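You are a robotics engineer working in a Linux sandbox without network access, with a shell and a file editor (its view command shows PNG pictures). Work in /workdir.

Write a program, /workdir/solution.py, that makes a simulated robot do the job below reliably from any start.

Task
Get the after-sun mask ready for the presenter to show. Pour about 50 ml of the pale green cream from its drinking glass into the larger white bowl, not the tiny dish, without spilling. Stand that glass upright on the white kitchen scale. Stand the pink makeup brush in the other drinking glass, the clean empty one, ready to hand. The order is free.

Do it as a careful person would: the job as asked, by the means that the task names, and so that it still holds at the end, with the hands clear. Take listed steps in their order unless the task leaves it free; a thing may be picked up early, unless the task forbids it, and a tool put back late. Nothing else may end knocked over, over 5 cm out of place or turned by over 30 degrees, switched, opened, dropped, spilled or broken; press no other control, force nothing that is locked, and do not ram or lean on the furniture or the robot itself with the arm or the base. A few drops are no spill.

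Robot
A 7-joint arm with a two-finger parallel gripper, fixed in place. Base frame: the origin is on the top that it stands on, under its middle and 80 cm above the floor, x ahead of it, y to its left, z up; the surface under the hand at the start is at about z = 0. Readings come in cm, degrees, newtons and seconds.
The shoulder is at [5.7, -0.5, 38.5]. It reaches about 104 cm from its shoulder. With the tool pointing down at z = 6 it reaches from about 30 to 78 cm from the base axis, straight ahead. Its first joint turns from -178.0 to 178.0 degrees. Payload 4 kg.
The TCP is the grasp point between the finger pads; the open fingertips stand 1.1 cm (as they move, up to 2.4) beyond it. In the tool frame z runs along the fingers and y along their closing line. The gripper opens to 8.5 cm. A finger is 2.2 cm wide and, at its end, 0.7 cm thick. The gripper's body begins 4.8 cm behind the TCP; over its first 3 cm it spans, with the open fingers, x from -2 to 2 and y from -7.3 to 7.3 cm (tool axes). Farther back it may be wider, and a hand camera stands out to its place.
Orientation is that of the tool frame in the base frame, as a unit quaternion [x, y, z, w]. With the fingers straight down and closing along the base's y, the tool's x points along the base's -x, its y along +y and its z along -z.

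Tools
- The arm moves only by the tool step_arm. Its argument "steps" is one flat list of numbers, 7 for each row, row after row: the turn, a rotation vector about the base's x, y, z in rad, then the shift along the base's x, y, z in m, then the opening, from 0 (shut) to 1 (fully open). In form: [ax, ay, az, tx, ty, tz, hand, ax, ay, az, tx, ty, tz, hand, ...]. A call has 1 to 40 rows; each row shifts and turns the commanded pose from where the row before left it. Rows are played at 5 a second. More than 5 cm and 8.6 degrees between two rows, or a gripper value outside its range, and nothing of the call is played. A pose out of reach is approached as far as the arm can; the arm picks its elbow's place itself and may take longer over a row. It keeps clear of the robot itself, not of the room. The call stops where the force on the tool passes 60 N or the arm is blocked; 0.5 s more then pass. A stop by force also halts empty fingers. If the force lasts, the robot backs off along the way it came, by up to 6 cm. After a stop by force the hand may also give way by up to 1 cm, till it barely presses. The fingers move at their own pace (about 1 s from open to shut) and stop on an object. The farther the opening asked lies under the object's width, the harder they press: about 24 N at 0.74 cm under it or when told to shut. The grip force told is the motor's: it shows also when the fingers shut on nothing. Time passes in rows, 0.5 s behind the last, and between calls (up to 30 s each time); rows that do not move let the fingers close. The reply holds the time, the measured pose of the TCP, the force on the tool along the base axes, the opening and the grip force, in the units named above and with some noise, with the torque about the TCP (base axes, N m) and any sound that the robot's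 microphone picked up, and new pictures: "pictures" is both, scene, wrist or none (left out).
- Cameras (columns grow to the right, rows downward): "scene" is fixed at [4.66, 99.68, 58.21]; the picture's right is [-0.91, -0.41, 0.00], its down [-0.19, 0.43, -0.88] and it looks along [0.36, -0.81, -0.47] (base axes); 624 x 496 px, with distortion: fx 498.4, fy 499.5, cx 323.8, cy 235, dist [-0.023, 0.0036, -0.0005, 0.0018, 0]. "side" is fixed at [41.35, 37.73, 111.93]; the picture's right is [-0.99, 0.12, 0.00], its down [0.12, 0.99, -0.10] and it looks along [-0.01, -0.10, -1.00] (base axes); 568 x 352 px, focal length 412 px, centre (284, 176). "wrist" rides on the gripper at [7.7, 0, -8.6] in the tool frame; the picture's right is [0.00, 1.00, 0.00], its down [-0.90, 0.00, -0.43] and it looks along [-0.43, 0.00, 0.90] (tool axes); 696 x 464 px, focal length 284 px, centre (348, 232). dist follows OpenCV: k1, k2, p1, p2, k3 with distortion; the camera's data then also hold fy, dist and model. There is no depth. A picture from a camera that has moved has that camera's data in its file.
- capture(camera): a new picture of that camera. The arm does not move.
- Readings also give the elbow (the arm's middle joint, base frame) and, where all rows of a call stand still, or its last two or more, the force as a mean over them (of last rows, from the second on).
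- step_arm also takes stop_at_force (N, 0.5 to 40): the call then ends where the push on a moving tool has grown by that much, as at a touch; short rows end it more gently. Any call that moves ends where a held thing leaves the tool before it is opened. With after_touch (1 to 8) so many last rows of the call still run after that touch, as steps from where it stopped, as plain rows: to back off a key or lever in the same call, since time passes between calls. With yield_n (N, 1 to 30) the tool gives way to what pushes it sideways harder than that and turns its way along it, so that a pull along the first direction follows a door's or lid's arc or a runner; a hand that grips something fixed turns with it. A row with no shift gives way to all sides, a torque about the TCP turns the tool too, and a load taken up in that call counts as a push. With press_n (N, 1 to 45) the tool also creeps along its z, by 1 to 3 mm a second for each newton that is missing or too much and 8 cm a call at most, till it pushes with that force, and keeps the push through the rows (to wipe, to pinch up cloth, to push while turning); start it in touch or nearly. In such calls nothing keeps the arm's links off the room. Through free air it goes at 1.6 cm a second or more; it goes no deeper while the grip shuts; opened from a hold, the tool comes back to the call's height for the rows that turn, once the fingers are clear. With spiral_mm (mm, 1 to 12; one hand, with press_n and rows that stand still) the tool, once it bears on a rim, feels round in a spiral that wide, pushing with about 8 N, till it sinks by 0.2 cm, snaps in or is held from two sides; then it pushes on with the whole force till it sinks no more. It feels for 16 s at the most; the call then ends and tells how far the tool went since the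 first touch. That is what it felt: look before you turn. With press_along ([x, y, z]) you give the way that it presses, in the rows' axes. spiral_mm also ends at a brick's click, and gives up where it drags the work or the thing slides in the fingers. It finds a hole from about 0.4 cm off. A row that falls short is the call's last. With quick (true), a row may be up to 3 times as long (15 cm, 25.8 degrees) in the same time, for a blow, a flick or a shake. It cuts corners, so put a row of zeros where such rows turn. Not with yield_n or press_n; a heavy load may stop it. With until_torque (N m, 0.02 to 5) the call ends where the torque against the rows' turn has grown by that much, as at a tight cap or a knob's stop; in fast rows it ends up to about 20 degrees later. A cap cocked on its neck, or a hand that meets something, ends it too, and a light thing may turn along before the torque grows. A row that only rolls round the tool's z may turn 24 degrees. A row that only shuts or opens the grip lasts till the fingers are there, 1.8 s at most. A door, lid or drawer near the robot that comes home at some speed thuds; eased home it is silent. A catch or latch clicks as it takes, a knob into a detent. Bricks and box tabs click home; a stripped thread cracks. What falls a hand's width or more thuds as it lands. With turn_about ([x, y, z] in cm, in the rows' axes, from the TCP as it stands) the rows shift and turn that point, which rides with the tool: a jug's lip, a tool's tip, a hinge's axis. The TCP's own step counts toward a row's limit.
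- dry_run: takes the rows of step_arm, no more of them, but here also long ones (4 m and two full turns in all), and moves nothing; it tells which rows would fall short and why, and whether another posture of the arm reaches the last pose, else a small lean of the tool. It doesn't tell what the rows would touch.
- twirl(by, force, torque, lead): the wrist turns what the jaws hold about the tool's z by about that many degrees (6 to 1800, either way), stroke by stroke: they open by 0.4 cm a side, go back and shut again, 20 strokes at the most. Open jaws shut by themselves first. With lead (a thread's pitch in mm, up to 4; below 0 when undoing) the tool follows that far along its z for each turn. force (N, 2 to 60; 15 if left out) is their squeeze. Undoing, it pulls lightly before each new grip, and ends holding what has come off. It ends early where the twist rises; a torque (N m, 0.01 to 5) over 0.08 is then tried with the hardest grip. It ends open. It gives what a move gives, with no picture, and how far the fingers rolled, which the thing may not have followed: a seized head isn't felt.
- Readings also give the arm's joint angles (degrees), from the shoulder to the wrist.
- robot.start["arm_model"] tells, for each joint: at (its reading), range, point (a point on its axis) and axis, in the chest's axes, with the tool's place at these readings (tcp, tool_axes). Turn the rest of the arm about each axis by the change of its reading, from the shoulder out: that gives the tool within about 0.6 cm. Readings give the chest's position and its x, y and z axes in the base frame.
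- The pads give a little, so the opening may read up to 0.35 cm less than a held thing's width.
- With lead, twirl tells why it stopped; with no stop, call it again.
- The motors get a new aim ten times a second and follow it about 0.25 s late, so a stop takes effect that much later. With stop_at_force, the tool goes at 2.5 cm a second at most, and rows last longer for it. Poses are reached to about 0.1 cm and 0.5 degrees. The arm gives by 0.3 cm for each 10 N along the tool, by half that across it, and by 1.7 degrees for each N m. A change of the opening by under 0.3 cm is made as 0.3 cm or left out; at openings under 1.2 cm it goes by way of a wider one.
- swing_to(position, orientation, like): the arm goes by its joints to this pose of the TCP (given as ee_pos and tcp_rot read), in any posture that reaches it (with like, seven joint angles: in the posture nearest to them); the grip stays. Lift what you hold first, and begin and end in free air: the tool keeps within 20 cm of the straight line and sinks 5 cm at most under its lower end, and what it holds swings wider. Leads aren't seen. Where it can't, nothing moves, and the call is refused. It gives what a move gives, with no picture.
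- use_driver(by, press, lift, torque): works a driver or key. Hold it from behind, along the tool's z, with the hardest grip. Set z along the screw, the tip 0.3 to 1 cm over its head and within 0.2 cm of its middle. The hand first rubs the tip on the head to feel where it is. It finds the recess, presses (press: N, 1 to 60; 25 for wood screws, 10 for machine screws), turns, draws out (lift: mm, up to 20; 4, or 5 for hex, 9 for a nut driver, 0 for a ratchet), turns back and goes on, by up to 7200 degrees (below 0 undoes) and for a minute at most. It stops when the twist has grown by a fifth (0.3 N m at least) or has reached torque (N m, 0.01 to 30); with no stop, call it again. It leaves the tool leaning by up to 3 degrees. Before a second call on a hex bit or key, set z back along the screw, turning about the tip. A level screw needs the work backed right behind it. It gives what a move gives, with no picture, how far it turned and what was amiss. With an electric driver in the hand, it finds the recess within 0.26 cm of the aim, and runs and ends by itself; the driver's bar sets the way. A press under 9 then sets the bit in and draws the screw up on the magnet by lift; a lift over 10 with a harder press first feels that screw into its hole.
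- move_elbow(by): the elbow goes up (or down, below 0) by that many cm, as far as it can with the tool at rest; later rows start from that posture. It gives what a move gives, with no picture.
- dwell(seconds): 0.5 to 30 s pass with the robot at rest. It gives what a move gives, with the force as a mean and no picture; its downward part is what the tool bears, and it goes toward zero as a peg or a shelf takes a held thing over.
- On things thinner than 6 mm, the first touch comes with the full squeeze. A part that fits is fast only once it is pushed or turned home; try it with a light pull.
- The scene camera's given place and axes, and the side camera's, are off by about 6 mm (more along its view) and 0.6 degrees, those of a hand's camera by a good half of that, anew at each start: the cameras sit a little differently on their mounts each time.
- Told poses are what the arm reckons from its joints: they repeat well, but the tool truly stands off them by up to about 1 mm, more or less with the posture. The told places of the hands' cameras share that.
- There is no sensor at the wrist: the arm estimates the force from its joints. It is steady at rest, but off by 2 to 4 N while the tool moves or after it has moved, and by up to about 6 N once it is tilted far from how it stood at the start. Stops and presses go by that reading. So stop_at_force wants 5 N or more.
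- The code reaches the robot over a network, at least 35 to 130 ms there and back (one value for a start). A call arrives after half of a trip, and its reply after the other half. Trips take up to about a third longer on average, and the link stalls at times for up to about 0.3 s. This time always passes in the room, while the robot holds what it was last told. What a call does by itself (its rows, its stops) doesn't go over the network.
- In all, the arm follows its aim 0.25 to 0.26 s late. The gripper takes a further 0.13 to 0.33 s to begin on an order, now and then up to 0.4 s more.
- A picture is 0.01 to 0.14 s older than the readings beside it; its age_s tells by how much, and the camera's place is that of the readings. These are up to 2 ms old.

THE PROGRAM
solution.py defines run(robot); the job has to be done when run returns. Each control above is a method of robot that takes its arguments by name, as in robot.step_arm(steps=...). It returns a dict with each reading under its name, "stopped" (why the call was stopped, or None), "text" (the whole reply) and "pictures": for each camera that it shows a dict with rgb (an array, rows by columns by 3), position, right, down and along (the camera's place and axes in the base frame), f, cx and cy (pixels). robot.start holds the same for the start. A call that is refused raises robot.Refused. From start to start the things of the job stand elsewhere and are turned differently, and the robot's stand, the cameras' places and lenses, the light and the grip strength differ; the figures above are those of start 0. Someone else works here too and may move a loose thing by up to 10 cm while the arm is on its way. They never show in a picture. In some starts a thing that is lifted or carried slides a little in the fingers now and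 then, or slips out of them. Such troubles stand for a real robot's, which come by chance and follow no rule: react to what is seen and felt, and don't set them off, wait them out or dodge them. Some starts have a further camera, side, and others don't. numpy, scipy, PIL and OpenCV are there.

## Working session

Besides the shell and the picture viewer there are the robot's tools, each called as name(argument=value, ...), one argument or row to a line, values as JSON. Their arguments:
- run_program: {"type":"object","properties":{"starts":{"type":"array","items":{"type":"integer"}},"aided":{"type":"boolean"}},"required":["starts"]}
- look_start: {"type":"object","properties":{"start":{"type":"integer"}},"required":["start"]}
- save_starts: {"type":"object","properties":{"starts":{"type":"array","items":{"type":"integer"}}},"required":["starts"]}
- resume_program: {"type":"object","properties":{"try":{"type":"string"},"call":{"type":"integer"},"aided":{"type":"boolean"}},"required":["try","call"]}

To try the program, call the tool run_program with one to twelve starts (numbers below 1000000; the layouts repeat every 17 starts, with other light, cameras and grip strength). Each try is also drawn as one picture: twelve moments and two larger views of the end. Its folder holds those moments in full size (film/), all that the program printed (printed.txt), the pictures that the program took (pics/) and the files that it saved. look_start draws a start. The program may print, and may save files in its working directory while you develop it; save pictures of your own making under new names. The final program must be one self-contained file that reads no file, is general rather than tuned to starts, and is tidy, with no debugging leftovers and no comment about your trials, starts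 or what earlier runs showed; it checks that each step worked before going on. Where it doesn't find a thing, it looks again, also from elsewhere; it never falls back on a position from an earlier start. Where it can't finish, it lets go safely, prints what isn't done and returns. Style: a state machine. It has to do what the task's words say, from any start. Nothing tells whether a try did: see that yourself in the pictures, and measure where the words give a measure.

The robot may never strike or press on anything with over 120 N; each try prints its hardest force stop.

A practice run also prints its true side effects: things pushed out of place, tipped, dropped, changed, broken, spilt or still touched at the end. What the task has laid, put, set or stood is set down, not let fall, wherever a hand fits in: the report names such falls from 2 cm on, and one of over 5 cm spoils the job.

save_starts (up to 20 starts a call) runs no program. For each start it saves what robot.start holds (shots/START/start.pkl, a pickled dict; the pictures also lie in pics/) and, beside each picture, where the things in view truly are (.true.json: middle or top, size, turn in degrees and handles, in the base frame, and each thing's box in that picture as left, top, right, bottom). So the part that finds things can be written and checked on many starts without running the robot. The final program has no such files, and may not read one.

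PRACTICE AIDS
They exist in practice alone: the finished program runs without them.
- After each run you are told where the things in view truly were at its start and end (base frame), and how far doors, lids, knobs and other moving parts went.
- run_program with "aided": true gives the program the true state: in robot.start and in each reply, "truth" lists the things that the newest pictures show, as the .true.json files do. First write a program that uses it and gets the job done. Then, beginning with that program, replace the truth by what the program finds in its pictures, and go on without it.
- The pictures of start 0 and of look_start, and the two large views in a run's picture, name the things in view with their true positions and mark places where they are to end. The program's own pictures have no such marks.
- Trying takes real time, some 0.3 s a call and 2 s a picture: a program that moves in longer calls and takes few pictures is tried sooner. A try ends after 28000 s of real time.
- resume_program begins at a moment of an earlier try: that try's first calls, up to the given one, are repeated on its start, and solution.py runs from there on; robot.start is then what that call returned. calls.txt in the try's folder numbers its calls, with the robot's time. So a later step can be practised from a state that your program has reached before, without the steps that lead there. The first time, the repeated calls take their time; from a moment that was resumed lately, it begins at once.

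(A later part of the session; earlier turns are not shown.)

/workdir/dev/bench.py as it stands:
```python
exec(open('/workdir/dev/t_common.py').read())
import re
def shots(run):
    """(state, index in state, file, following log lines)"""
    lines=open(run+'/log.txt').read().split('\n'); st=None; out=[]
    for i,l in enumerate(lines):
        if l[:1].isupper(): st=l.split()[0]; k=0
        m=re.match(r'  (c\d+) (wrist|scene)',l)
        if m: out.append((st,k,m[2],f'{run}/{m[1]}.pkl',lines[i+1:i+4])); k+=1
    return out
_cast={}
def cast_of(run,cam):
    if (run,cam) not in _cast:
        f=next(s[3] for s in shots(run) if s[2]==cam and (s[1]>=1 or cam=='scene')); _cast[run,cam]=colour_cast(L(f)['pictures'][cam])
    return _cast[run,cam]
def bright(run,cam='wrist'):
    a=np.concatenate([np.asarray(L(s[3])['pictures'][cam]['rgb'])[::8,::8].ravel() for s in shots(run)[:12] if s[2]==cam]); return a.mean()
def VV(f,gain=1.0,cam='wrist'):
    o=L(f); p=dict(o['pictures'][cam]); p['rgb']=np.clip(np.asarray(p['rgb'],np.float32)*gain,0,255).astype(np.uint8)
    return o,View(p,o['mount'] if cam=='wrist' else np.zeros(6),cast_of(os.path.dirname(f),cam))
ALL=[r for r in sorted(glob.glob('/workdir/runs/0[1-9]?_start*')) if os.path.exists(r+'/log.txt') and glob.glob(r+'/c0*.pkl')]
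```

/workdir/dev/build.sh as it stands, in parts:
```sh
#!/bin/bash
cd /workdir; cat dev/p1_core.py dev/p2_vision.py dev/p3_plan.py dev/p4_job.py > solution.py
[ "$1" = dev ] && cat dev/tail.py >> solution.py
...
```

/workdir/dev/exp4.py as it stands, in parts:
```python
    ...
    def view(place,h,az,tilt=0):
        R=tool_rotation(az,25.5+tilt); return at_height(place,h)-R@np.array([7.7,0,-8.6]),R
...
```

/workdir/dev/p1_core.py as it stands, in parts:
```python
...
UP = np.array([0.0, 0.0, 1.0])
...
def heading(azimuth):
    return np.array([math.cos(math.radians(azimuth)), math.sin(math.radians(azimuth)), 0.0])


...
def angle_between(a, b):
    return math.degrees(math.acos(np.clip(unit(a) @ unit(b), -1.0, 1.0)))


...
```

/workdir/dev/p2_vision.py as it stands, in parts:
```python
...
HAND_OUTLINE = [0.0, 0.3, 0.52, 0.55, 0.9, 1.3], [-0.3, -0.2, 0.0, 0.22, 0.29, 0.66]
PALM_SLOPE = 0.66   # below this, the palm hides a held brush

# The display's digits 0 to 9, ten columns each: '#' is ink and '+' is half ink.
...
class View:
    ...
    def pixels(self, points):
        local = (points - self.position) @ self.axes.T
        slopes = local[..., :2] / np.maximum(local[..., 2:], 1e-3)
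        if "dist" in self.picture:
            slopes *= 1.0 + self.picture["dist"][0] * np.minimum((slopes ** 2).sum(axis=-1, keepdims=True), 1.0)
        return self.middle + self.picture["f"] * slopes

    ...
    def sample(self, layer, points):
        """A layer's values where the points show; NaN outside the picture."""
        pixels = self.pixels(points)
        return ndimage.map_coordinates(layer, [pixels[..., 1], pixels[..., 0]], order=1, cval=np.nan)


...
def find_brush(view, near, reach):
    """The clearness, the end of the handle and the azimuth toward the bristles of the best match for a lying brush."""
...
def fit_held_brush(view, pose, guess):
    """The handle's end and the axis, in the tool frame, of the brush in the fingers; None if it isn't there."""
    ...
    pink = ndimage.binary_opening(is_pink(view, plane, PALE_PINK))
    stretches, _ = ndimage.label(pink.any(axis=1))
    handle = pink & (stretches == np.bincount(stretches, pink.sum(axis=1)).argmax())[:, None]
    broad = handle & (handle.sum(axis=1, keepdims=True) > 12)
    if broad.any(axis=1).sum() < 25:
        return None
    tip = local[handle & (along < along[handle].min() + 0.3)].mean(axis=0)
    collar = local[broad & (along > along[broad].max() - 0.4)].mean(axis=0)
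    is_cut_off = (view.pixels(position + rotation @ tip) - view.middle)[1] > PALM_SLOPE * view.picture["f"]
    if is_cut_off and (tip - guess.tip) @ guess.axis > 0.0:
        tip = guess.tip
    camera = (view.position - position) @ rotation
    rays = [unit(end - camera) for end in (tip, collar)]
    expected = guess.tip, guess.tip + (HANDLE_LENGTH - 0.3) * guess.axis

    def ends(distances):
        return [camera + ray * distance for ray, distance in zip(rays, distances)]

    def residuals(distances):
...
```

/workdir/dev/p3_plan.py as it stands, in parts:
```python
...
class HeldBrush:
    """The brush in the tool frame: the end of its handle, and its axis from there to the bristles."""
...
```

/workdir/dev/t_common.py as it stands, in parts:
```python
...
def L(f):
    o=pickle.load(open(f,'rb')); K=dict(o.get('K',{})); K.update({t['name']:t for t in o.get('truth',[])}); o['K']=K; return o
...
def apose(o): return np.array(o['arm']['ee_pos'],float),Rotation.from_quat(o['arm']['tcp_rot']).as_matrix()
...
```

run_program(
  starts=[0,502,504,506,510,507,518],
)

```text
start 0: the program ran to its end; ended at 283 s after 113 calls; force stops 0; side effects: none; picture: runs/015_start0/film.png
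truly, at the start (base frame, cm): glass of mask cream middle [40.0, 35.4, 4.6], turned 102.0 degrees; mixing bowl middle [20.4, 25.4, 3.4], turned -145.0 degrees; kitchen scale pan top [56.8, 52.1, 1.8], turned -135.0 degrees; makeup brush middle [49.4, 41.4, 1.6], turned -45.0 degrees; tumbler middle [76.6, 39.5, 4.6], turned 104.0 degrees; red badminton racket middle [61.1, -3.5, 1.0], turned -131.0 degrees; pink rugby ball middle [71.5, 16.7, 5.2], turned -132.0 degrees; blue badminton racket middle [45.6, -12.5, 1.5], turned 65.0 degrees; yellow flying disc middle [65.3, -30.4, 8.1], turned -121.0 degrees; face mask sachet middle [33.4, -18.9, 0.2]; body mask box lid middle [40.9, -37.4, 20.5], turned to -0.0 degrees (shut 0.0, open 170.0)
truly, at the end (base frame, cm): glass of mask cream middle [56.8, 52.5, 6.4], turned 60.0 degrees; mixing bowl middle [20.4, 25.4, 3.4], turned -145.0 degrees; kitchen scale pan top [56.8, 52.1, 1.8], turned -135.0 degrees; makeup brush middle [77.8, 40.8, 8.7], turned 48.0 degrees; tumbler middle [76.6, 39.5, 4.6], turned 104.0 degrees; kitchen scale tare button middle [45.5, 55.6, 1.9], slid to -0.0 (shut 0.0, open 0.2); kitchen scale middle [55.5, 53.4, 0.9], turned -135.0 degrees; after sun lotion pump bottle pump middle [74.2, 55.9, 19.8], slid to -0.0 (shut 0.0, open 1.3); after sun lotion pump bottle middle [73.5, 55.2, 8.9], turned -135.0 degrees; pink rugby ball middle [71.5, 16.7, 5.2], turned -132.0 degrees
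truly, parts that move: body mask box lid turns from 0 (shut) to 170 (open) degrees: -0 at the start, -0 to -0 on the way, -0 at the end; kitchen scale tare button slides from 0 (shut) to 2 (open) mm: -0 at the start, -0 to -0 on the way, -0 at the end; after sun lotion pump bottle pump slides from 0 (shut) to 13 (open) mm: -0 at the start, -0 to -0 on the way, -0 at the end; touchpad slides from 0 (shut) to 1 (open) mm: -0 at the start, -0 to -0 on the way, -0 at the end; ctrl key slides from 0 (shut) to 1 (open) mm: -0 at the start, -0 to -0 on the way, -0 at the end; fn key slides from 0 (shut) to 1 (open) mm: -0 at the start, -0 to -0 on the way, -0 at the end; shift key slides from 0 (shut) to 1 (open) mm: -0 at the start, -0 to -0 on the way, -0 at the end; alt key slides from 0 (shut) to 1 (open) mm: -0 at the start, -0 to -0 on the way, -0 at the end
STAND_BRUSH: the clean glass doesn't show under the brush
The scale read [342, 289] g, so 53 ml are poured.

start 502: the program ran to its end; ended at 390 s after 160 calls; force stops 0; side effects: none; picture: runs/015_start502/film.png
truly, at the start (base frame, cm): glass of mask cream middle [50.8, 31.2, 4.6], turned -55.0 degrees; mixing bowl middle [31.6, 17.7, 3.4], turned 123.0 degrees; kitchen scale pan top [60.3, 55.6, 1.8], turned -135.0 degrees; makeup brush middle [39.7, 43.3, 1.6], turned -7.0 degrees; tumbler middle [68.2, 32.4, 4.6], turned -122.0 degrees; blue badminton racket middle [49.2, -9.0, 1.5], turned 65.0 degrees; red badminton racket middle [64.6, 0.0, 1.0], turned -131.0 degrees; body mask box lid middle [44.4, -33.9, 20.5], turned to -0.0 degrees (shut 0.0, open 170.0); yellow flying disc middle [68.8, -26.8, 8.1], turned -121.0 degrees; face mask sachet middle [36.9, -15.4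, 0.2]; face mask sachet middle [39.3, -22.1, 1.4]; pink rugby ball middle [75.1, 20.2, 5.2], turned -132.0 degrees; body mask box middle [44.5, -33.9, 10.2], turned -136.0 degrees
truly, at the end (base frame, cm): glass of mask cream middle [60.4, 55.9, 6.4], turned -53.0 degrees; mixing bowl middle [31.6, 17.7, 3.4], turned 123.0 degrees; kitchen scale pan top [60.3, 55.7, 1.8], turned -135.0 degrees; makeup brush middle [69.3, 33.7, 8.7], turned 47.0 degrees; tumbler middle [68.2, 32.4, 4.6], turned -122.0 degrees; kitchen scale tare button middle [49.1, 59.1, 1.9], slid to -0.0 (shut 0.0, open 0.2); kitchen scale middle [59.0, 56.9, 0.9], turned -135.0 degrees; after sun lotion pump bottle pump middle [77.8, 59.4, 19.8], slid to -0.0 (shut 0.0, open 1.3); after sun lotion pump bottle middle [77.1, 58.7, 8.9], turned -135.0 degrees; pink rugby ball middle [75.1, 20.2, 5.2], turned -132.0 degrees
truly, parts that move: body mask box lid turns from 0 (shut) to 170 (open) degrees: -0 at the start, -0 to -0 on the way, -0 at the end; kitchen scale tare button slides from 0 (shut) to 2 (open) mm: -0 at the start, -0 to -0 on the way, -0 at the end; after sun lotion pump bottle pump slides from 0 (shut) to 13 (open) mm: -0 at the start, -0 to -0 on the way, -0 at the end; touchpad slides from 0 (shut) to 1 (open) mm: -0 at the start, -0 to -0 on the way, -0 at the end; ctrl key slides from 0 (shut) to 1 (open) mm: -0 at the start, -0 to -0 on the way, -0 at the end; fn key slides from 0 (shut) to 1 (open) mm: -0 at the start, -0 to -0 on the way, -0 at the end; alt key slides from 0 (shut) to 1 (open) mm: -0 at the start, -0 to -0 on the way, -0 at the end; space key slides from 0 (shut) to 1 (open) mm: -0 at the start, -0 to -0 on the way, -0 at the end
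The scale read [342, 342, 315, 292] g, so 50 ml are poured.

start 504: the program ran to its end; ended at 278 s after 113 calls; force stops 0; side effects: none; picture: runs/015_start504/film.png
truly, at the start (base frame, cm): glass of mask cream middle [31.0, 38.6, 4.6], turned 97.0 degrees; mixing bowl middle [25.7, 17.6, 3.4], turned 158.0 degrees; kitchen scale pan top [53.2, 55.7, 1.8], turned -135.0 degrees; makeup brush middle [40.3, 48.2, 1.6], turned -61.0 degrees; tumbler middle [55.9, 27.9, 4.6], turned 152.0 degrees; pink rugby ball middle [68.0, 20.2, 5.2], turned -132.0 degrees; red badminton racket middle [57.6, 0.0, 1.0], turned -131.0 degrees; blue badminton racket middle [42.1, -9.0, 1.5], turned 65.0 degrees
truly, at the end (base frame, cm): glass of mask cream middle [53.2, 56.0, 6.4], turned 39.0 degrees; mixing bowl middle [25.7, 17.6, 3.4], turned 158.0 degrees; kitchen scale pan top [53.2, 55.7, 1.8], turned -135.0 degrees; makeup brush middle [57.2, 29.2, 8.6], turned 51.0 degrees; tumbler middle [55.9, 27.9, 4.6], turned 152.0 degrees; kitchen scale tare button middle [42.0, 59.1, 1.9], slid to -0.0 (shut 0.0, open 0.2); kitchen scale middle [52.0, 56.9, 0.9], turned -135.0 degrees; after sun lotion pump bottle pump middle [70.7, 59.4, 19.8], slid to -0.0 (shut 0.0, open 1.3); after sun lotion pump bottle middle [70.0, 58.7, 8.9], turned -135.0 degrees; pink rugby ball middle [68.0, 20.2, 5.2], turned -132.0 degrees
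truly, parts that move: after sun lotion pump bottle pump slides from 0 (shut) to 13 (open) mm: -0 at the start, -0 to -0 on the way, -0 at the end; kitchen scale tare button slides from 0 (shut) to 2 (open) mm: -0 at the start, -0 to -0 on the way, -0 at the end; touchpad slides from 0 (shut) to 1 (open) mm: -0 at the start, -0 to -0 on the way, -0 at the end; ctrl key slides from 0 (shut) to 1 (open) mm: -0 at the start, -0 to -0 on the way, -0 at the end; fn key slides from 0 (shut) to 1 (open) mm: -0 at the start, -0 to -0 on the way, -0 at the end; alt key slides from 0 (shut) to 1 (open) mm: -0 at the start, -0 to -0 on the way, -0 at the end; space key slides from 0 (shut) to 1 (open) mm: -0 at the start, -0 to -0 on the way, -0 at the end
STAND_BRUSH: the clean glass doesn't show under the brush
The scale read [359, 309] g, so 50 ml are poured.

start 506: the program ran to its end; ended at 750 s after 311 calls; force stops 0; side effects: none; picture: runs/015_start506/film.png
truly, at the start (base frame, cm): glass of mask cream middle [39.2, 13.8, 4.6], turned -138.0 degrees; mixing bowl middle [30.0, 25.8, 3.4], turned -47.0 degrees; kitchen scale pan top [56.8, 52.1, 1.8], turned -135.0 degrees; makeup brush middle [44.5, 39.5, 1.6], turned 136.0 degrees; tumbler middle [75.2, 40.2, 4.6], turned 42.0 degrees; red badminton racket middle [61.1, -3.5, 1.0], turned -131.0 degrees; pink rugby ball middle [71.5, 16.7, 5.2], turned -132.0 degrees; blue badminton racket middle [45.6, -12.5, 1.5], turned 65.0 degrees
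truly, at the end (base frame, cm): glass of mask cream middle [56.7, 52.6, 6.4], turned -159.0 degrees; mixing bowl middle [30.0, 25.8, 3.4], turned -47.0 degrees; kitchen scale pan top [56.8, 52.1, 1.8], turned -135.0 degrees; makeup brush middle [36.4, 37.8, 1.6], turned -162.0 degrees; tumbler middle [75.2, 40.2, 4.6], turned 42.0 degrees; kitchen scale tare button middle [45.5, 55.6, 1.9], slid to -0.0 (shut 0.0, open 0.2)
truly, parts that move: kitchen scale tare button slides from 0 (shut) to 2 (open) mm: -0 at the start, -0 to -0 on the way, -0 at the end; after sun lotion pump bottle pump slides from 0 (shut) to 13 (open) mm: -0 at the start, -0 to -0 on the way, -0 at the end; body mask box lid turns from 0 (shut) to 170 (open) degrees: -0 at the start, -0 to -0 on the way, -0 at the end; touchpad slides from 0 (shut) to 1 (open) mm: -0 at the start, -0 to -0 on the way, -0 at the end; ctrl key slides from 0 (shut) to 1 (open) mm: -0 at the start, -0 to -0 on the way, -0 at the end; fn key slides from 0 (shut) to 1 (open) mm: -0 at the start, -0 to -0 on the way, -0 at the end
TAKE_BRUSH: the brush isn't where it was
TAKE_BRUSH: the fingers missed the brush's ferrule
TAKE_BRUSH: the fingers missed the brush's ferrule
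TAKE_BRUSH: the fingers missed the brush's ferrule
TAKE_BRUSH: the fingers missed the brush's ferrule
TAKE_BRUSH: the fingers missed the brush's ferrule
TAKE_BRUSH: the fingers missed the brush's ferrule
TAKE_BRUSH: the fingers missed the brush's ferrule
TAKE_BRUSH: the fingers missed the brush's ferrule
TAKE_BRUSH: the fingers missed the brush's ferrule
TAKE_BRUSH: the fingers missed the brush's ferrule
TAKE_BRUSH: the fingers missed the brush's ferrule
TAKE_BRUSH: the fingers missed the brush's ferrule
TAKE_BRUSH: the fingers missed the brush's ferrule
The scale read [361, 312] g, so 49 ml are poured.
Not done: standing the brush in the clean glass.

start 510: the program ran to its end; ended at 240 s after 104 calls; force stops 0; side effects: none; picture: runs/015_start510/film.png
truly, at the start (base frame, cm): glass of mask cream middle [40.0, 35.4, 4.6], turned 102.0 degrees; mixing bowl middle [20.4, 25.4, 3.4], turned -145.0 degrees; kitchen scale pan top [56.8, 52.1, 1.8], turned -135.0 degrees; makeup brush middle [49.4, 41.4, 1.6], turned -45.0 degrees; tumbler middle [76.6, 39.5, 4.6], turned 104.0 degrees; kitchen scale tare button middle [45.5, 55.6, 1.9], slid to -0.0 (shut 0.0, open 0.2)
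truly, at the end (base frame, cm): glass of mask cream middle [57.0, 52.3, 6.4], turned 62.0 degrees; mixing bowl middle [20.4, 25.4, 3.4], turned -145.0 degrees; kitchen scale pan top [56.8, 52.1, 1.8], turned -135.0 degrees; makeup brush middle [78.2, 40.2, 8.7], turned 22.0 degrees; tumbler middle [76.6, 39.5, 4.6], turned 104.0 degrees; kitchen scale tare button middle [45.5, 55.6, 1.9], slid to -0.0 (shut 0.0, open 0.2); kitchen scale middle [55.5, 53.4, 0.9], turned -135.0 degrees; after sun lotion pump bottle pump middle [74.2, 55.9, 19.8], slid to -0.0 (shut 0.0, open 1.3); after sun lotion pump bottle middle [73.5, 55.2, 8.9], turned -135.0 degrees; pink rugby ball middle [71.5, 16.7, 5.2], turned -132.0 degrees
truly, parts that move: kitchen scale tare button slides from 0 (shut) to 2 (open) mm: -0 at the start, -0 to -0 on the way, -0 at the end; after sun lotion pump bottle pump slides from 0 (shut) to 13 (open) mm: -0 at the start, -0 to -0 on the way, -0 at the end; touchpad slides from 0 (shut) to 1 (open) mm: -0 at the start, -0 to -0 on the way, -0 at the end; ctrl key slides from 0 (shut) to 1 (open) mm: -0 at the start, -0 to -0 on the way, -0 at the end; fn key slides from 0 (shut) to 1 (open) mm: -0 at the start, -0 to -0 on the way, -0 at the end; alt key slides from 0 (shut) to 1 (open) mm: -0 at the start, -0 to -0 on the way, -0 at the end; shift key slides from 0 (shut) to 1 (open) mm: -0 at the start, -0 to -0 on the way, -0 at the end; letter z key slides from 0 (shut) to 1 (open) mm: -0 at the start, -0 to -0 on the way, -0 at the end
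The scale read [347, 297] g, so 50 ml are poured.

start 507: the program ran to its end; ended at 259 s after 110 calls; force stops 0; side effects: none; picture: runs/015_start507/film.png
truly, at the start (base frame, cm): glass of mask cream middle [30.0, 17.1, 4.6], turned -139.0 degrees; mixing bowl middle [33.9, 33.9, 3.4], turned -135.0 degrees; kitchen scale pan top [56.8, 52.1, 1.8], turned -135.0 degrees; makeup brush middle [52.8, 33.0, 1.6], turned 126.0 degrees; tumbler middle [67.5, 39.2, 4.6], turned -86.0 degrees; red badminton racket middle [61.1, -3.5, 1.0], turned -131.0 degrees; blue badminton racket middle [45.6, -12.5, 1.5], turned 65.0 degrees; pink rugby ball middle [71.5, 16.7, 5.2], turned -132.0 degrees; face mask sachet middle [33.4, -19.0, 0.2]; body mask box lid middle [40.9, -37.4, 20.5], turned to -0.0 degrees (shut 0.0, open 170.0); yellow flying disc middle [65.3, -30.4, 8.1], turned -121.0 degrees; face mask sachet middle [35.8, -25.7, 1.4]
truly, at the end (base frame, cm): glass of mask cream middle [56.6, 52.4, 6.4], turned 172.0 degrees; mixing bowl middle [33.9, 33.9, 3.4], turned -135.0 degrees; kitchen scale pan top [56.8, 52.1, 1.8], turned -135.0 degrees; makeup brush middle [68.8, 40.4, 8.7], turned 35.0 degrees; tumbler middle [67.5, 39.2, 4.6], turned -86.0 degrees; kitchen scale tare button middle [45.5, 55.6, 1.9], slid to -0.0 (shut 0.0, open 0.2); kitchen scale middle [55.5, 53.4, 0.9], turned -135.0 degrees; after sun lotion pump bottle pump middle [74.2, 55.9, 19.8], slid to -0.0 (shut 0.0, open 1.3); after sun lotion pump bottle middle [73.5, 55.2, 8.9], turned -135.0 degrees; pink rugby ball middle [71.5, 16.7, 5.2], turned -132.0 degrees
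truly, parts that move: body mask box lid turns from 0 (shut) to 170 (open) degrees: -0 at the start, -0 to -0 on the way, -0 at the end; kitchen scale tare button slides from 0 (shut) to 2 (open) mm: -0 at the start, -0 to -0 on the way, -0 at the end; after sun lotion pump bottle pump slides from 0 (shut) to 13 (open) mm: -0 at the start, -0 to -0 on the way, -0 at the end; touchpad slides from 0 (shut) to 1 (open) mm: -0 at the start, -0 to -0 on the way, -0 at the end; ctrl key slides from 0 (shut) to 1 (open) mm: -0 at the start, -0 to -0 on the way, -0 at the end; fn key slides from 0 (shut) to 1 (open) mm: -0 at the start, -0 to -0 on the way, -0 at the end; alt key slides from 0 (shut) to 1 (open) mm: -0 at the start, -0 to -0 on the way, -0 at the end; shift key slides from 0 (shut) to 1 (open) mm: -0 at the start, -0 to -0 on the way, -0 at the end
STAND_BRUSH: the clean glass doesn't show under the brush
The scale read [362, 311] g, so 51 ml are poured.

start 518: the program ran to its end; ended at 296 s after 116 calls; force stops 0; side effects: none; picture: runs/015_start518/film.png
truly, at the start (base frame, cm): glass of mask cream middle [48.8, 26.2, 4.6], turned -135.0 degrees; mixing bowl middle [31.0, 30.3, 3.4], turned -69.0 degrees; kitchen scale pan top [60.3, 55.6, 1.8], turned -135.0 degrees; makeup brush middle [48.9, 41.7, 1.6], turned -69.0 degrees; tumbler middle [61.9, 28.0, 4.6], turned -70.0 degrees
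truly, at the end (base frame, cm): glass of mask cream middle [60.4, 56.2, 6.4], turned -150.0 degrees; mixing bowl middle [31.0, 30.3, 3.4], turned -69.0 degrees; kitchen scale pan top [60.3, 55.6, 1.8], turned -135.0 degrees; makeup brush middle [63.3, 29.4, 8.5], turned 28.0 degrees; tumbler middle [61.9, 28.0, 4.6], turned -70.0 degrees; kitchen scale tare button middle [49.1, 59.1, 1.9], slid to -0.0 (shut 0.0, open 0.2); kitchen scale middle [59.0, 56.9, 0.9], turned -135.0 degrees; after sun lotion pump bottle pump middle [77.8, 59.4, 19.8], slid to -0.0 (shut 0.0, open 1.3); after sun lotion pump bottle middle [77.1, 58.7, 8.9], turned -135.0 degrees; pink rugby ball middle [75.1, 20.2, 5.2], turned -132.0 degrees
truly, parts that move: kitchen scale tare button slides from 0 (shut) to 2 (open) mm: -0 at the start, -0 to -0 on the way, -0 at the end; after sun lotion pump bottle pump slides from 0 (shut) to 13 (open) mm: -0 at the start, -0 to -0 on the way, -0 at the end; touchpad slides from 0 (shut) to 1 (open) mm: -0 at the start, -0 to -0 on the way, -0 at the end; alt key slides from 0 (shut) to 1 (open) mm: -0 at the start, -0 to -0 on the way, -0 at the end; space key slides from 0 (shut) to 1 (open) mm: -0 at the start, -0 to -0 on the way, -0 at the end; menu key slides from 0 (shut) to 1 (open) mm: -0 at the start, -0 to -0 on the way, -0 at the end; fn key slides from 0 (shut) to 1 (open) mm: -0 at the start, -0 to -0 on the way, -0 at the end; ctrl key slides from 0 (shut) to 1 (open) mm: -0 at the start, -0 to -0 on the way, -0 at the end
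TAKE_BRUSH: the brush isn't where it was
The scale read [354, 306] g, so 48 ml are poured.
```

```bash
cd /workdir; grep -n "" runs/015_start506/log.txt | sed -n '55,130p' | cut -c1-220; ls runs/015_start506/pics | tail -5
```

```text
55:  check_grip rim [ 2.8   0.21 -0.9 ] tilt 84.8 w 7.71
56:  c059 wrist
57:  check_grip rim [ 2.8   0.21 -0.9 ] tilt 100.0 w 7.71
58:  drain plan 100,1 tilt 100.0 pool 4.00
59:STAND_GLASS t 161.9 call 60 w 7.71
60:  c062 wrist
61:  check_grip rim [ 2.8   0.21 -0.9 ] tilt 0.3 w 7.64
62:  c064 scene
63:  scale 1.00 0.6
64:  c065 wrist
65:  check_grip rim [ 2.8   0.21 -0.9 ] tilt 0.3 w 7.64
66:  66 step_arm 175.3 [56.62, 52.23, 7.82] F [-1.0, 0.0, 3.0] q [27, 74, -4, 88, 55, -52, -13] stopped in row 16: the force on the tool changed by as much as was asked; the commanded po 6.8s
67:WEIGH t 178.8 call 68 w 8.51
68:  70 swing_to 186.4 [51.8, 49.52, 29.02] F [-2.0, -0.3, 0.6] q [40, 41, 0, 74, -20, 45, 47]  5.8s
69:  c072 wrist
70:  scale 0.98 0.0
71:  spot_rim [56.74 52.49 10.87] n1 mount [ 0.13  0.34 -0.57  0.08  0.02  0.09]
72:  spot_weight 312
73:FIND_BRUSH t 188.0 call 72 w 8.51
74:  74 swing_to 193.3 [41.75, 35.81, 29.04] F [-0.5, 0.1, 1.1] q [45, 18, 0, 117, -1, 16, 1]  4.1s
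75:  c075 wrist
76:TAKE_BRUSH t 193.3 call 75 w 8.51
77:  77 swing_to 200.7 [42.38, 41.14, 29.03] F [0.1, -0.3, -1.4] q [54, 38, 0, 74, 11, 69, 79]  4.2s
78:  c079 wrist
79:  c081 wrist
80:  c083 wrist
81:  TROUBLE take_brush the brush isn't where it was
82:FIND_BRUSH t 216.0 call 86 w 3.55
83:  88 swing_to 222.2 [41.64, 35.71, 29.05] F [-0.7, 0.6, 1.1] q [45, 18, 0, 116, -1, 17, 1]  3.9s
84:  c089 wrist
85:  90 swing_to 228.2 [43.57, 53.0, 36.89] F [-0.1, -1.3, -0.4] q [66, 47, 1, 46, 25, 84, -86]  5.6s
86:  c091 wrist
87:TAKE_BRUSH t 228.2 call 91 w 3.55
88:  93 swing_to 242.4 [34.55, 37.73, 29.05] F [1.5, 0.9, 0.2] q [44, 41, -5, 72, -7, 85, 152]  10.3s
89:  c095 wrist
90:  c097 wrist
91:  c099 wrist
92:  c102 wrist
93:  TROUBLE take_brush the fingers missed the brush's ferrule
94:FIND_BRUSH t 261.5 call 105 w 3.51
95:  107 swing_to 272.1 [35.56, 36.96, 29.12] F [-0.3, -0.2, 0.4] q [53, 17, 2, 115, -1, 25, 1]  6.7s
96:  c108 wrist
97:TAKE_BRUSH t 272.1 call 108 w 3.51
98:  110 swing_to 282.2 [34.62, 37.48, 29.03] F [0.3, 0.8, 0.7] q [45, 40, -3, 73, -7, 84, 152]  6.2s
99:  c112 wrist
100:  c114 wrist
101:  c116 wrist
102:  c119 wrist
103:  TROUBLE take_brush the fingers missed the brush's ferrule
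104:FIND_BRUSH t 301.2 call 122 w 3.55
105:  124 swing_to 311.6 [35.55, 36.83, 29.1] F [-0.6, 0.4, 0.2] q [52, 17, 1, 116, -1, 25, 1]  5.1s
106:  c125 wrist
107:TAKE_BRUSH t 311.6 call 125 w 3.55
108:  127 swing_to 321.6 [34.49, 37.39, 28.95] F [1.1, 1.1, -0.5] q [45, 40, -3, 73, -8, 84, 152]  5.9s
109:  c129 wrist
110:  c131 wrist
111:  c133 wrist
112:  c136 wrist
113:  TROUBLE take_brush the fingers missed the brush's ferrule
114:FIND_BRUSH t 340.8 call 139 w 3.51
115:  141 swing_to 351.1 [35.57, 36.9, 29.1] F [-0.3, 0.1, 1.3] q [52, 17, 2, 115, -2, 26, 2]  6.9s
116:  c142 wrist
117:TAKE_BRUSH t 351.1 call 142 w 3.51
118:  144 swing_to 361.1 [34.62, 37.55, 28.97] F [0.3, 0.1, 0.8] q [44, 41, -4, 72, -7, 84, 152]  6.1s
119:  c146 wrist
120:  c148 wrist
121:  c150 wrist
122:  c153 wrist
123:  TROUBLE take_brush the fingers missed the brush's ferrule
124:FIND_BRUSH t 380.8 call 156 w 3.55
125:  158 swing_to 391.3 [35.51, 36.9, 29.09] F [-0.9, 0.3, -0.2] q [54, 17, 3, 116, -2, 25, 2]  7.1s
126:  c159 wrist
127:TAKE_BRUSH t 391.3 call 159 w 3.55
128:  161 swing_to 401.4 [34.59, 37.51, 29.02] F [1.6, 0.3, 0.7] q [44, 41, -4, 73, -7, 84, 152]  6.6s
129:  c163 wrist
130:  c165 wrist
343_wrist.png
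345_wrist.json
345_wrist.png
348_wrist.json
348_wrist.png
```

View /workdir/runs/015_start506/film.png

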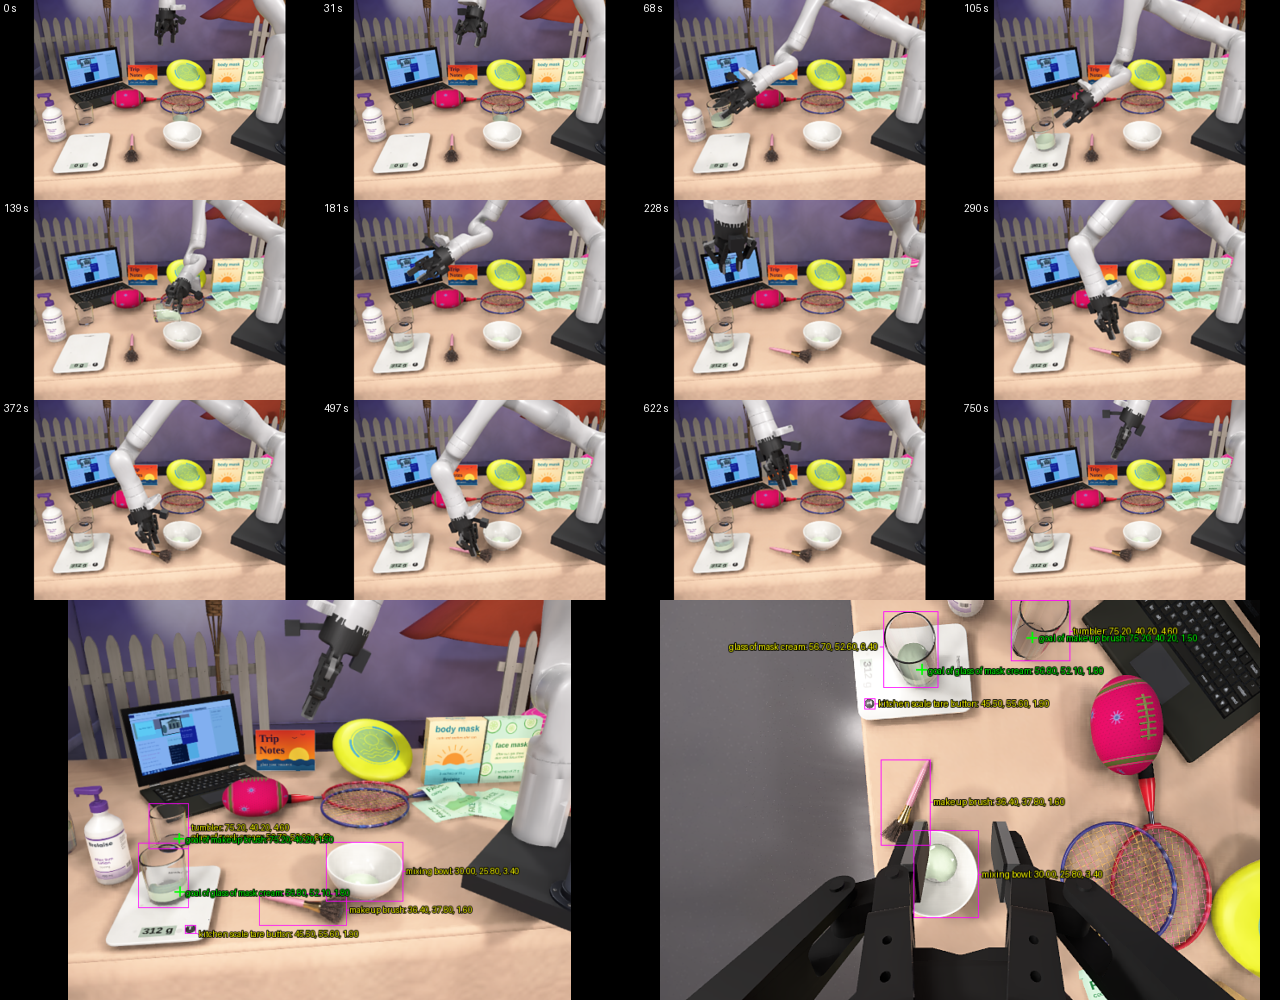

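```bash
cd /workdir; cat > /tmp/t22.py <<'E'
exec(open('/workdir/dev/bench.py').read())
from PIL import Image
r='/workdir/runs/015_start506'
ims=[np.asarray(L(f'{r}/c{n:03d}.pkl')['pictures']['wrist']['rgb']) for n in (89,99,102,119)]
Image.fromarray(np.vstack([np.hstack(ims[:2]),np.hstack(ims[2:])]).astype(np.uint8)).save('/tmp/a.png')
for n in (99,116,133):
    o,v=VV(f'{r}/c{n:03d}.pkl'); s,b=find_brush(v,apose(o)[0],6.0)
    o,v=VV(f'{r}/c{n+3:03d}.pkl'); p,R=apose(o)
    pl=HeldBrush((b[0]-p)@R,heading(b[1])@R)
    print(s,b,o['arm']['gripper_width'],pl.tip,pl.axis,fit_held_brush(v,(p,R),pl),R[:,2])
E
python3 /tmp/t22.py
```

```text
0.9552880003609875 (array([44.28, 41.02,  1.55]), 199.0) 1.96 [-10.11  -0.01  -2.2 ] [0.94 0.   0.35] (array([-10.61,  -0.1 ,   2.4 ]), array([ 0.98,  0.04, -0.17])) [-0.33 -0.12 -0.94]
0.957100428926125 (array([44.29, 40.96,  1.55]), 199.0) 1.99 [-10.17   0.04  -2.21] [ 0.94 -0.    0.34] (array([-10.67,  -0.06,   2.45]), array([ 0.98,  0.03, -0.19])) [-0.33 -0.11 -0.94]
0.9549682094774004 (array([44.4 , 40.85,  1.55]), 198.0) 1.96 [-10.18  -0.14  -2.11] [0.94 0.01 0.34] (array([-10.58,  -0.09,   2.4 ]), array([ 0.99,  0.03, -0.16])) [-0.32 -0.11 -0.94]
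```

View /tmp/a.png

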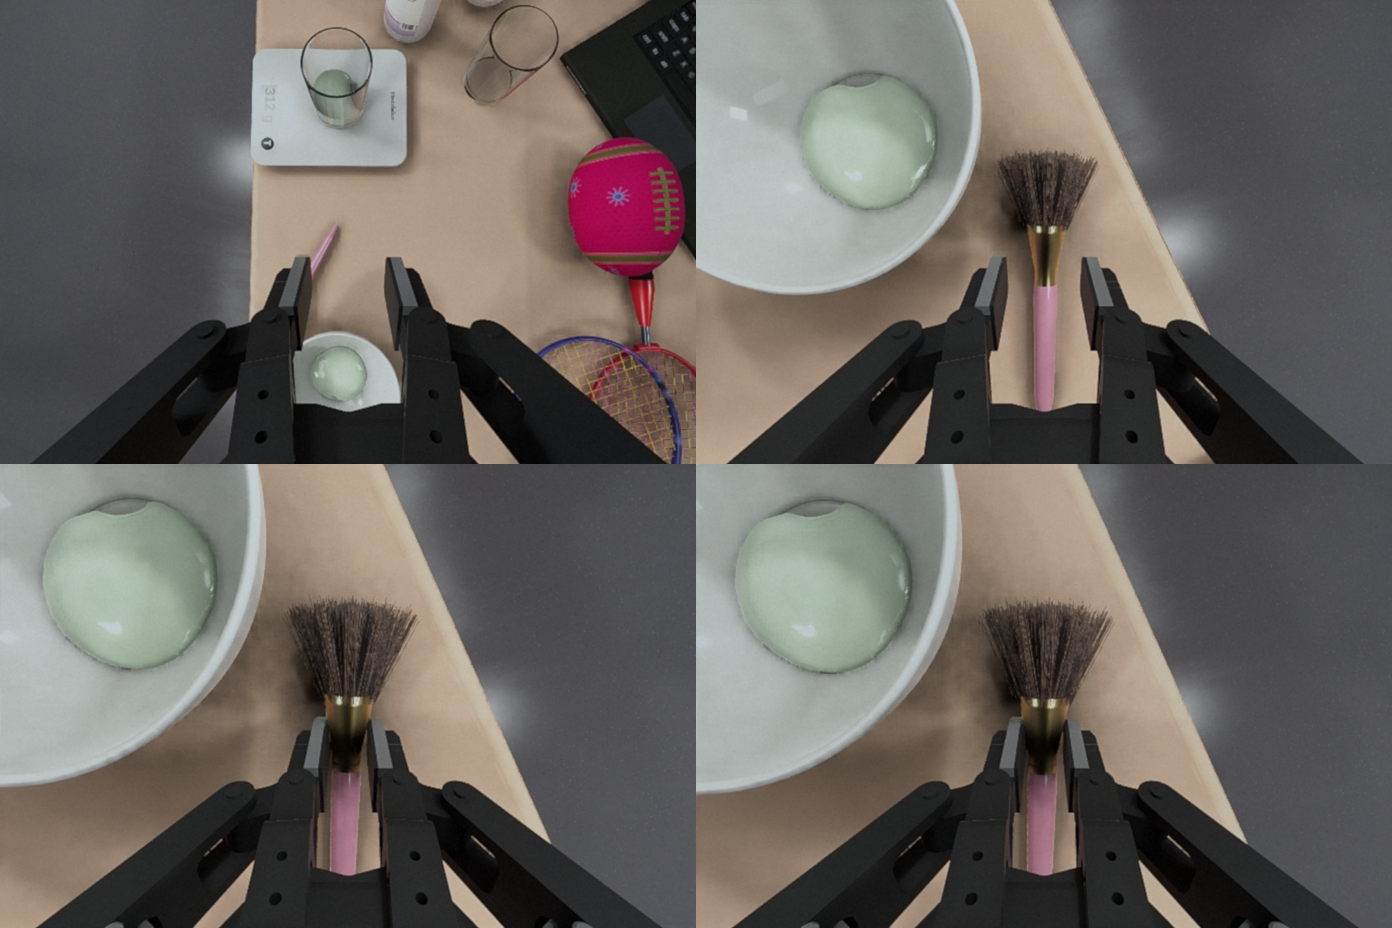

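```bash
cd /workdir; cat /tmp/t4.py; cat > /tmp/t23.py <<'E'
exec(open('/workdir/dev/bench.py').read())
for r in ALL:
    S=shots(r); out=[]
    for i,(st,k,cam,f,nx) in enumerate(S):
        if st=='TAKE_BRUSH' and k==3 and len(out)<1:
            o,v=VV(f); p=v.picture; col=v.light[:,int(p['cx'])-3:int(p['cx'])+4].mean(axis=1)
            rows=np.arange(len(col)); e=rows[(col>4.3)].max()
            lean=angle_between(apose(o)[1][:,2],-UP)
            out.append(f"f {p['f']:.0f} cy {p['cy']:.0f} h {len(col)} edge {e} slope {(e-p['cy'])/p['f']:.3f} palm light {col[min(e+6,len(col)-1)]:.2f} lean {lean:.0f}")
    print(r[-8:],out)
E
python3 /tmp/t23.py
```

```text
exec(open('/workdir/dev/bench.py').read())
for r in ALL[int(sys.argv[1])::2]:
    b=bright(r); S=shots(r); line=[]
    for target in (100,b,168):
        out=[]; held=None
        for st,k,cam,f,nx in S:
            if st=='TAKE_BRUSH' and k==3:
                o,v=VV(f,target/b); p,R=apose(o); c=C(o,'makeup brush'); az=o['K']['makeup brush']['yaw']
                if heading(az)@R[:,0]<0: az+=180
                held=HeldBrush((at_height(c,1.55)-heading(az)*BRUSH_LENGTH/2-p)@R,heading(az)@R)
            elif st!='STAND_BRUSH': continue
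            else: o,v=VV(f,target/b); p,R=apose(o); c=C(o,'makeup brush')
            seen=fit_held_brush(v,(p,R),held)
            if seen is None: out.append('None'); continue
            h=HeldBrush(*seen); e=p+R@(h.tip+h.axis*BRUSH_LENGTH/2)-c
            out.append(f"{np.linalg.norm(e):.1f}/{np.linalg.norm(h.tip-held.tip):.1f}"); held=h
        line.append(' '.join(out))
    print(r[-7:],*line,sep=' | ',flush=True)
1_start9 ['f 284 cy 232 h 464 edge 441 slope 0.737 palm light 3.55 lean 10']
_start10 ['f 284 cy 232 h 464 edge 463 slope 0.815 palm light 4.83 lean 20']
_start11 ['f 284 cy 232 h 464 edge 463 slope 0.815 palm light 4.42 lean 10']
_start12 ['f 284 cy 232 h 464 edge 449 slope 0.765 palm light 3.65 lean 5']
_start13 ['f 284 cy 232 h 464 edge 429 slope 0.695 palm light 4.03 lean 10']
_start14 ['f 284 cy 232 h 464 edge 421 slope 0.667 palm light 3.69 lean 10']
_start15 ['f 284 cy 232 h 464 edge 420 slope 0.663 palm light 3.87 lean 0']
_start16 ['f 284 cy 232 h 464 edge 443 slope 0.744 palm light 4.07 lean 10']
_start18 ['f 284 cy 232 h 464 edge 440 slope 0.734 palm light 3.79 lean 10']
_start19 ['f 284 cy 232 h 464 edge 430 slope 0.698 palm light 3.71 lean 5']
_start20 ['f 284 cy 232 h 464 edge 459 slope 0.801 palm light 4.05 lean 10']
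_start21 ['f 284 cy 232 h 464 edge 441 slope 0.737 palm light 3.70 lean 10']
_start34 ['f 284 cy 232 h 464 edge 432 slope 0.705 palm light 3.35 lean 10']
3_start0 ['f 284 cy 232 h 464 edge 443 slope 0.744 palm light 3.67 lean 10']
3_start1 ['f 284 cy 232 h 464 edge 424 slope 0.677 palm light 3.83 lean 10']
3_start2 ['f 284 cy 232 h 464 edge 430 slope 0.698 palm light 3.50 lean 10']
3_start3 ['f 284 cy 232 h 464 edge 406 slope 0.614 palm light 3.93 lean 10']
3_start5 ['f 284 cy 232 h 464 edge 463 slope 0.815 palm light 5.29 lean 10']
3_start6 ['f 284 cy 232 h 464 edge 397 slope 0.582 palm light 3.86 lean 10']
5_start0 ['f 284 cy 232 h 464 edge 442 slope 0.741 palm light 3.65 lean 10']
start502 ['f 284 cy 232 h 464 edge 448 slope 0.762 palm light 3.78 lean 10']
start504 ['f 284 cy 232 h 464 edge 463 slope 0.815 palm light 4.96 lean 10']
start506 ['f 284 cy 232 h 464 edge 411 slope 0.631 palm light 3.78 lean 20']
start507 ['f 284 cy 232 h 464 edge 444 slope 0.748 palm light 3.62 lean 10']
start510 ['f 284 cy 232 h 464 edge 459 slope 0.801 palm light 3.30 lean 10']
start518 ['f 284 cy 232 h 464 edge 449 slope 0.765 palm light 3.84 lean 0']
```

```bash
cd /workdir; python3 /tmp/t4.py 0 > /tmp/o0a & python3 /tmp/t4.py 1 > /tmp/o1a; wait; cd /workdir; python3 - <<'E'
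p='dev/p2_vision.py'; s=open(p).read()
s=s.replace("""PALM_SLOPE = 0.66   # below this, the palm hides a held brush
""","""PALM_SLOPE = 0.5    # somewhere below this, the dark palm hides a held brush
""")
s=s.replace("""    is_cut_off = (view.pixels(position + rotation @ tip) - view.middle)[1] > PALM_SLOPE * view.picture["f"]
    if is_cut_off and (tip - guess.tip) @ guess.axis > 0.0:
""","""    beyond = position + (tip - np.outer([0.6, 0.9], guess.axis)) @ rotation.T
    is_low = (view.pixels(beyond[0]) - view.middle)[1] > PALM_SLOPE * view.picture["f"]
    if is_low and not view.sample(view.light, beyond).min() > 4.3 and (tip - guess.tip) @ guess.axis > 0.0:
""")
open(p,'w').write(s)
E
python3 /tmp/t4.py 0 > /tmp/o0 & python3 /tmp/t4.py 1 > /tmp/o1; wait; cat /tmp/o0 /tmp/o1 | cut -c1-200; echo; cat /tmp/o0a /tmp/o1a | cut -c1-200 > /tmp/oa;  cat /tmp/o0 /tmp/o1 | cut -c1-200 | diff - /tmp/oa | grep '^>'
```

```text
_start9 | 0.1/0.0 0.2/0.9 0.2/0.1 | 0.1/0.8 0.2/0.1 0.2/0.0 | 0.1/0.8 0.2/0.4 0.2/0.2
start11 | 0.1/0.7 0.4/0.3 0.3/0.1 | 0.1/0.7 0.3/0.2 0.2/0.1 | 0.1/0.7 0.3/0.7 0.2/0.1
start13 | 0.1/0.8 0.2/0.1 0.2/0.1 | 0.0/0.8 0.1/0.1 0.2/0.1 | 0.1/0.9 0.1/0.5 0.1/0.1
start15 | 0.1/0.0 0.6/0.1 0.6/0.0 | 0.1/0.1 0.5/0.0 0.6/0.1 | 0.1/0.1 0.5/0.1 0.5/0.1
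start18 | 0.3/0.9 0.5/0.1 0.4/0.0 | 0.1/0.8 0.4/0.1 0.3/0.0 | 0.1/0.8 0.3/0.2 0.3/0.0
start20 | 0.2/0.7 0.4/0.0 0.4/0.1 0.2/0.0 | 0.1/0.7 0.2/0.1 0.2/0.1 0.1/0.0 | 0.1/0.7 0.2/0.1 0.1/0.1 0.1/0.0
start34 | 0.1/0.8 0.3/0.1 0.3/0.0 | 0.1/0.8 0.3/0.1 0.3/0.0 | 0.1/0.9 0.3/0.4 0.3/0.0
_start1 | 0.2/0.8 0.3/0.0 0.4/0.1 0.3/0.0 | 0.2/0.8 0.3/0.1 0.3/0.1 0.2/0.0 | 0.2/0.9 0.3/0.6 0.2/0.1 0.2/0.0
_start3 | 0.2/0.7 0.2/0.1 0.2/0.0 0.2/0.0 | 0.2/0.7 0.2/0.2 0.2/0.0 0.2/0.0 | 0.2/0.7 0.2/0.6 0.2/0.5 0.2/0.3
_start6 | 0.4/0.8 0.3/0.4 0.7/0.6 0.7/0.1 0.7/0.1 0.7/0.0 | 0.2/0.7 0.2/0.3 0.6/0.5 0.7/0.1 0.7/0.1 0.7/0.0 | 0.2/0.8 0.3/1.9 0.6/0.5 0.6/1.4 0.6/0.8 0.6/0.8
start10 | 0.1/0.8 0.3/0.1 0.9/0.1 0.8/0.1 | 0.1/0.8 0.3/0.1 0.8/0.1 0.7/0.0 | 0.1/0.8 0.3/0.6 0.7/0.5 0.7/1.0
start12 | 0.1/0.9 0.1/0.1 0.1/0.1 | 0.1/0.9 0.1/0.1 0.1/0.1 | 0.1/1.3 0.1/0.3 0.2/0.4
start14 | 0.2/0.9 0.1/0.0 0.1/0.0 | 0.2/0.9 0.2/0.1 0.2/0.0 | 0.2/1.0 0.3/0.5 0.2/0.4
start16 | 0.1/0.8 0.2/0.1 0.1/0.1 | 0.1/0.8 0.2/0.1 0.2/0.1 | 0.1/0.8 0.2/0.2 0.2/0.3
start19 | 0.1/0.0 0.5/0.4 0.4/0.1 | 0.1/0.0 0.3/0.3 0.2/0.1 | 0.1/0.0 0.2/0.2 0.2/0.1
start21 | 0.2/0.8 0.3/0.1 0.3/0.1 | 0.2/0.8 0.2/0.1 0.2/0.1 | 0.2/0.8 0.1/0.3 0.2/0.1
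_start0 | 0.1/1.0 0.1/0.0 0.2/0.1 | 0.1/1.0 0.1/0.0 0.2/0.1 | 0.1/1.5 0.1/0.0 0.2/0.1
_start2 | 0.1/0.8 0.4/0.1 0.6/0.1 0.5/0.1 0.9/0.1 0.9/0.1 | 0.1/0.8 0.3/0.1 0.6/0.1 0.4/0.1 0.8/0.1 0.9/0.1 | 0.1/0.9 0.3/0.1 0.6/0.1 0.4/0.1 0.8/0.1 0.8/0.0
_start5 | 0.2/0.8 0.4/0.1 0.3/0.1 0.4/0.1 | 0.1/0.8 0.2/0.1 0.2/0.0 0.3/0.1 | 0.1/0.8 0.2/0.1 0.2/0.3 0.3/0.3

> _start9 | 0.1/0.9 0.2/0.1 0.2/0.0 | 0.1/0.8 0.2/0.1 0.2/0.0 | 0.1/0.8 0.2/0.4 0.2/0.2
> start15 | 0.1/1.0 0.6/0.1 0.6/0.1 | 0.2/1.0 0.5/0.1 0.5/0.1 | 0.1/0.1 0.5/1.4 0.5/0.1Traceback (most recent call last):
  File "/tmp/t4.py", line 8, in <module>
    o,v=VV(f,target/b); p,R=apose(o); c=C(o,'makeup brush'); az=o['K']['makeup brush']['yaw']
                                        ~^^^^^^^^^^^^^^^^^^
  File "<string>", line 6, in C
KeyError: 'makeup brush'
Traceback (most recent call last):
  File "/tmp/t4.py", line 8, in <module>
    o,v=VV(f,target/b); p,R=apose(o); c=C(o,'makeup brush'); az=o['K']['makeup brush']['yaw']
                                        ~^^^^^^^^^^^^^^^^^^
  File "<string>", line 6, in C
KeyError: 'makeup brush'
Traceback (most recent call last):
  File "/tmp/t4.py", line 8, in <module>
    o,v=VV(f,target/b); p,R=apose(o); c=C(o,'makeup brush'); az=o['K']['makeup brush']['yaw']
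                                        ~^^^^^^^^^^^^^^^^^^
  File "<string>", line 6, in C
KeyError: 'makeup brush'
Traceback (most recent call last):
  File "/tmp/t4.py", line 8, in <module>
    o,v=VV(f,target/b); p,R=apose(o); c=C(o,'makeup brush'); az=o['K']['makeup brush']['yaw']
                                        ~^^^^^^^^^^^^^^^^^^
  File "<string>", line 6, in C
KeyError: 'makeup brush'
```

```bash
cd /workdir; python3 /tmp/t22.py; cat > /tmp/t24.py <<'E'
exec(open('/workdir/dev/bench.py').read())
from PIL import Image
ims=[]
for r in ALL:
    S=shots(r); 
    for st,k,cam,f,nx in S:
        if st=='STAND_BRUSH' and any("doesn't show" in l for l in nx[:2]) and '015' in r:
            print(f,k); ims.append(np.asarray(L(f)['pictures']['wrist']['rgb']))
while len(ims)<4: ims.append(ims[0]*0)
Image.fromarray(np.vstack([np.hstack(ims[:2]),np.hstack(ims[2:4])]).astype(np.uint8)).save('/tmp/a.png')
E
python3 /tmp/t24.py; grep -A22 "^STAND_BRUSH" runs/015_start507/log.txt | cut -c1-200 | head -40
```

```text
0.9552880003609875 (array([44.28, 41.02,  1.55]), 199.0) 1.96 [-10.11  -0.01  -2.2 ] [0.94 0.   0.35] (array([-10.31,  -0.02,  -2.13]), array([0.95, 0.03, 0.33])) [-0.33 -0.12 -0.94]
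0.957100428926125 (array([44.29, 40.96,  1.55]), 199.0) 1.99 [-10.17   0.04  -2.21] [ 0.94 -0.    0.34] (array([-10.42,   0.04,  -2.11]), array([0.95, 0.02, 0.32])) [-0.33 -0.11 -0.94]
0.9549682094774004 (array([44.4 , 40.85,  1.55]), 198.0) 1.96 [-10.18  -0.14  -2.11] [0.94 0.01 0.34] (array([-10.24,  -0.14,  -2.08]), array([0.94, 0.04, 0.33])) [-0.32 -0.11 -0.94]
/workdir/runs/015_start0/c094.pkl 1
/workdir/runs/015_start504/c094.pkl 1
/workdir/runs/015_start507/c091.pkl 0
STAND_BRUSH t 221.1 call 87 w 1.89
  dry every row is in reach
  c091 wrist
  TROUBLE check_brush the clean glass doesn't show under the brush
  TROUBLE stand_brush the clean glass doesn't show under the brush
FIND_TUMBLER t 231.2 call 92 w 1.89
  dry every row is in reach
  c096 wrist
  spot_rim [67.47 39.49  9.07] n4 mount [ 0.19 -0.06  0.46  0.17  0.02  0.53]
STAND_BRUSH t 234.6 call 96 w 1.89
  dry every row is in reach
  c100 wrist
  check_brush tip [-10.51  -0.04   4.01]
  c102 wrist
  check_brush tip [-10.52  -0.05   3.98]
INSPECT t 253.5 call 105 w 3.52
  107 swing_to 257.2 [55.95, 32.11, 28.97] F [-2.8, -1.8, -1.8] q [32, 27, -1, 119, -1, -12, 2]  1.8s
  c108 wrist
  spot_rim [67.5  39.47  9.07] n5 mount [ 0.11 -0.04  0.41  0.18 -0.04  0.49]
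  109 swing_to 258.9 [47.15, 42.71, 28.92] F [-2.4, -0.8, -1.9] q [45, 27, -2, 118, -3, -12, 4]  1.2s
  c110 wrist
  spot_rim [56.6  52.63 10.87] n1 mount [ 0.11 -0.04  0.42  0.18 -0.04  0.49]
END 258.9 [362, 311] clutter 65
```

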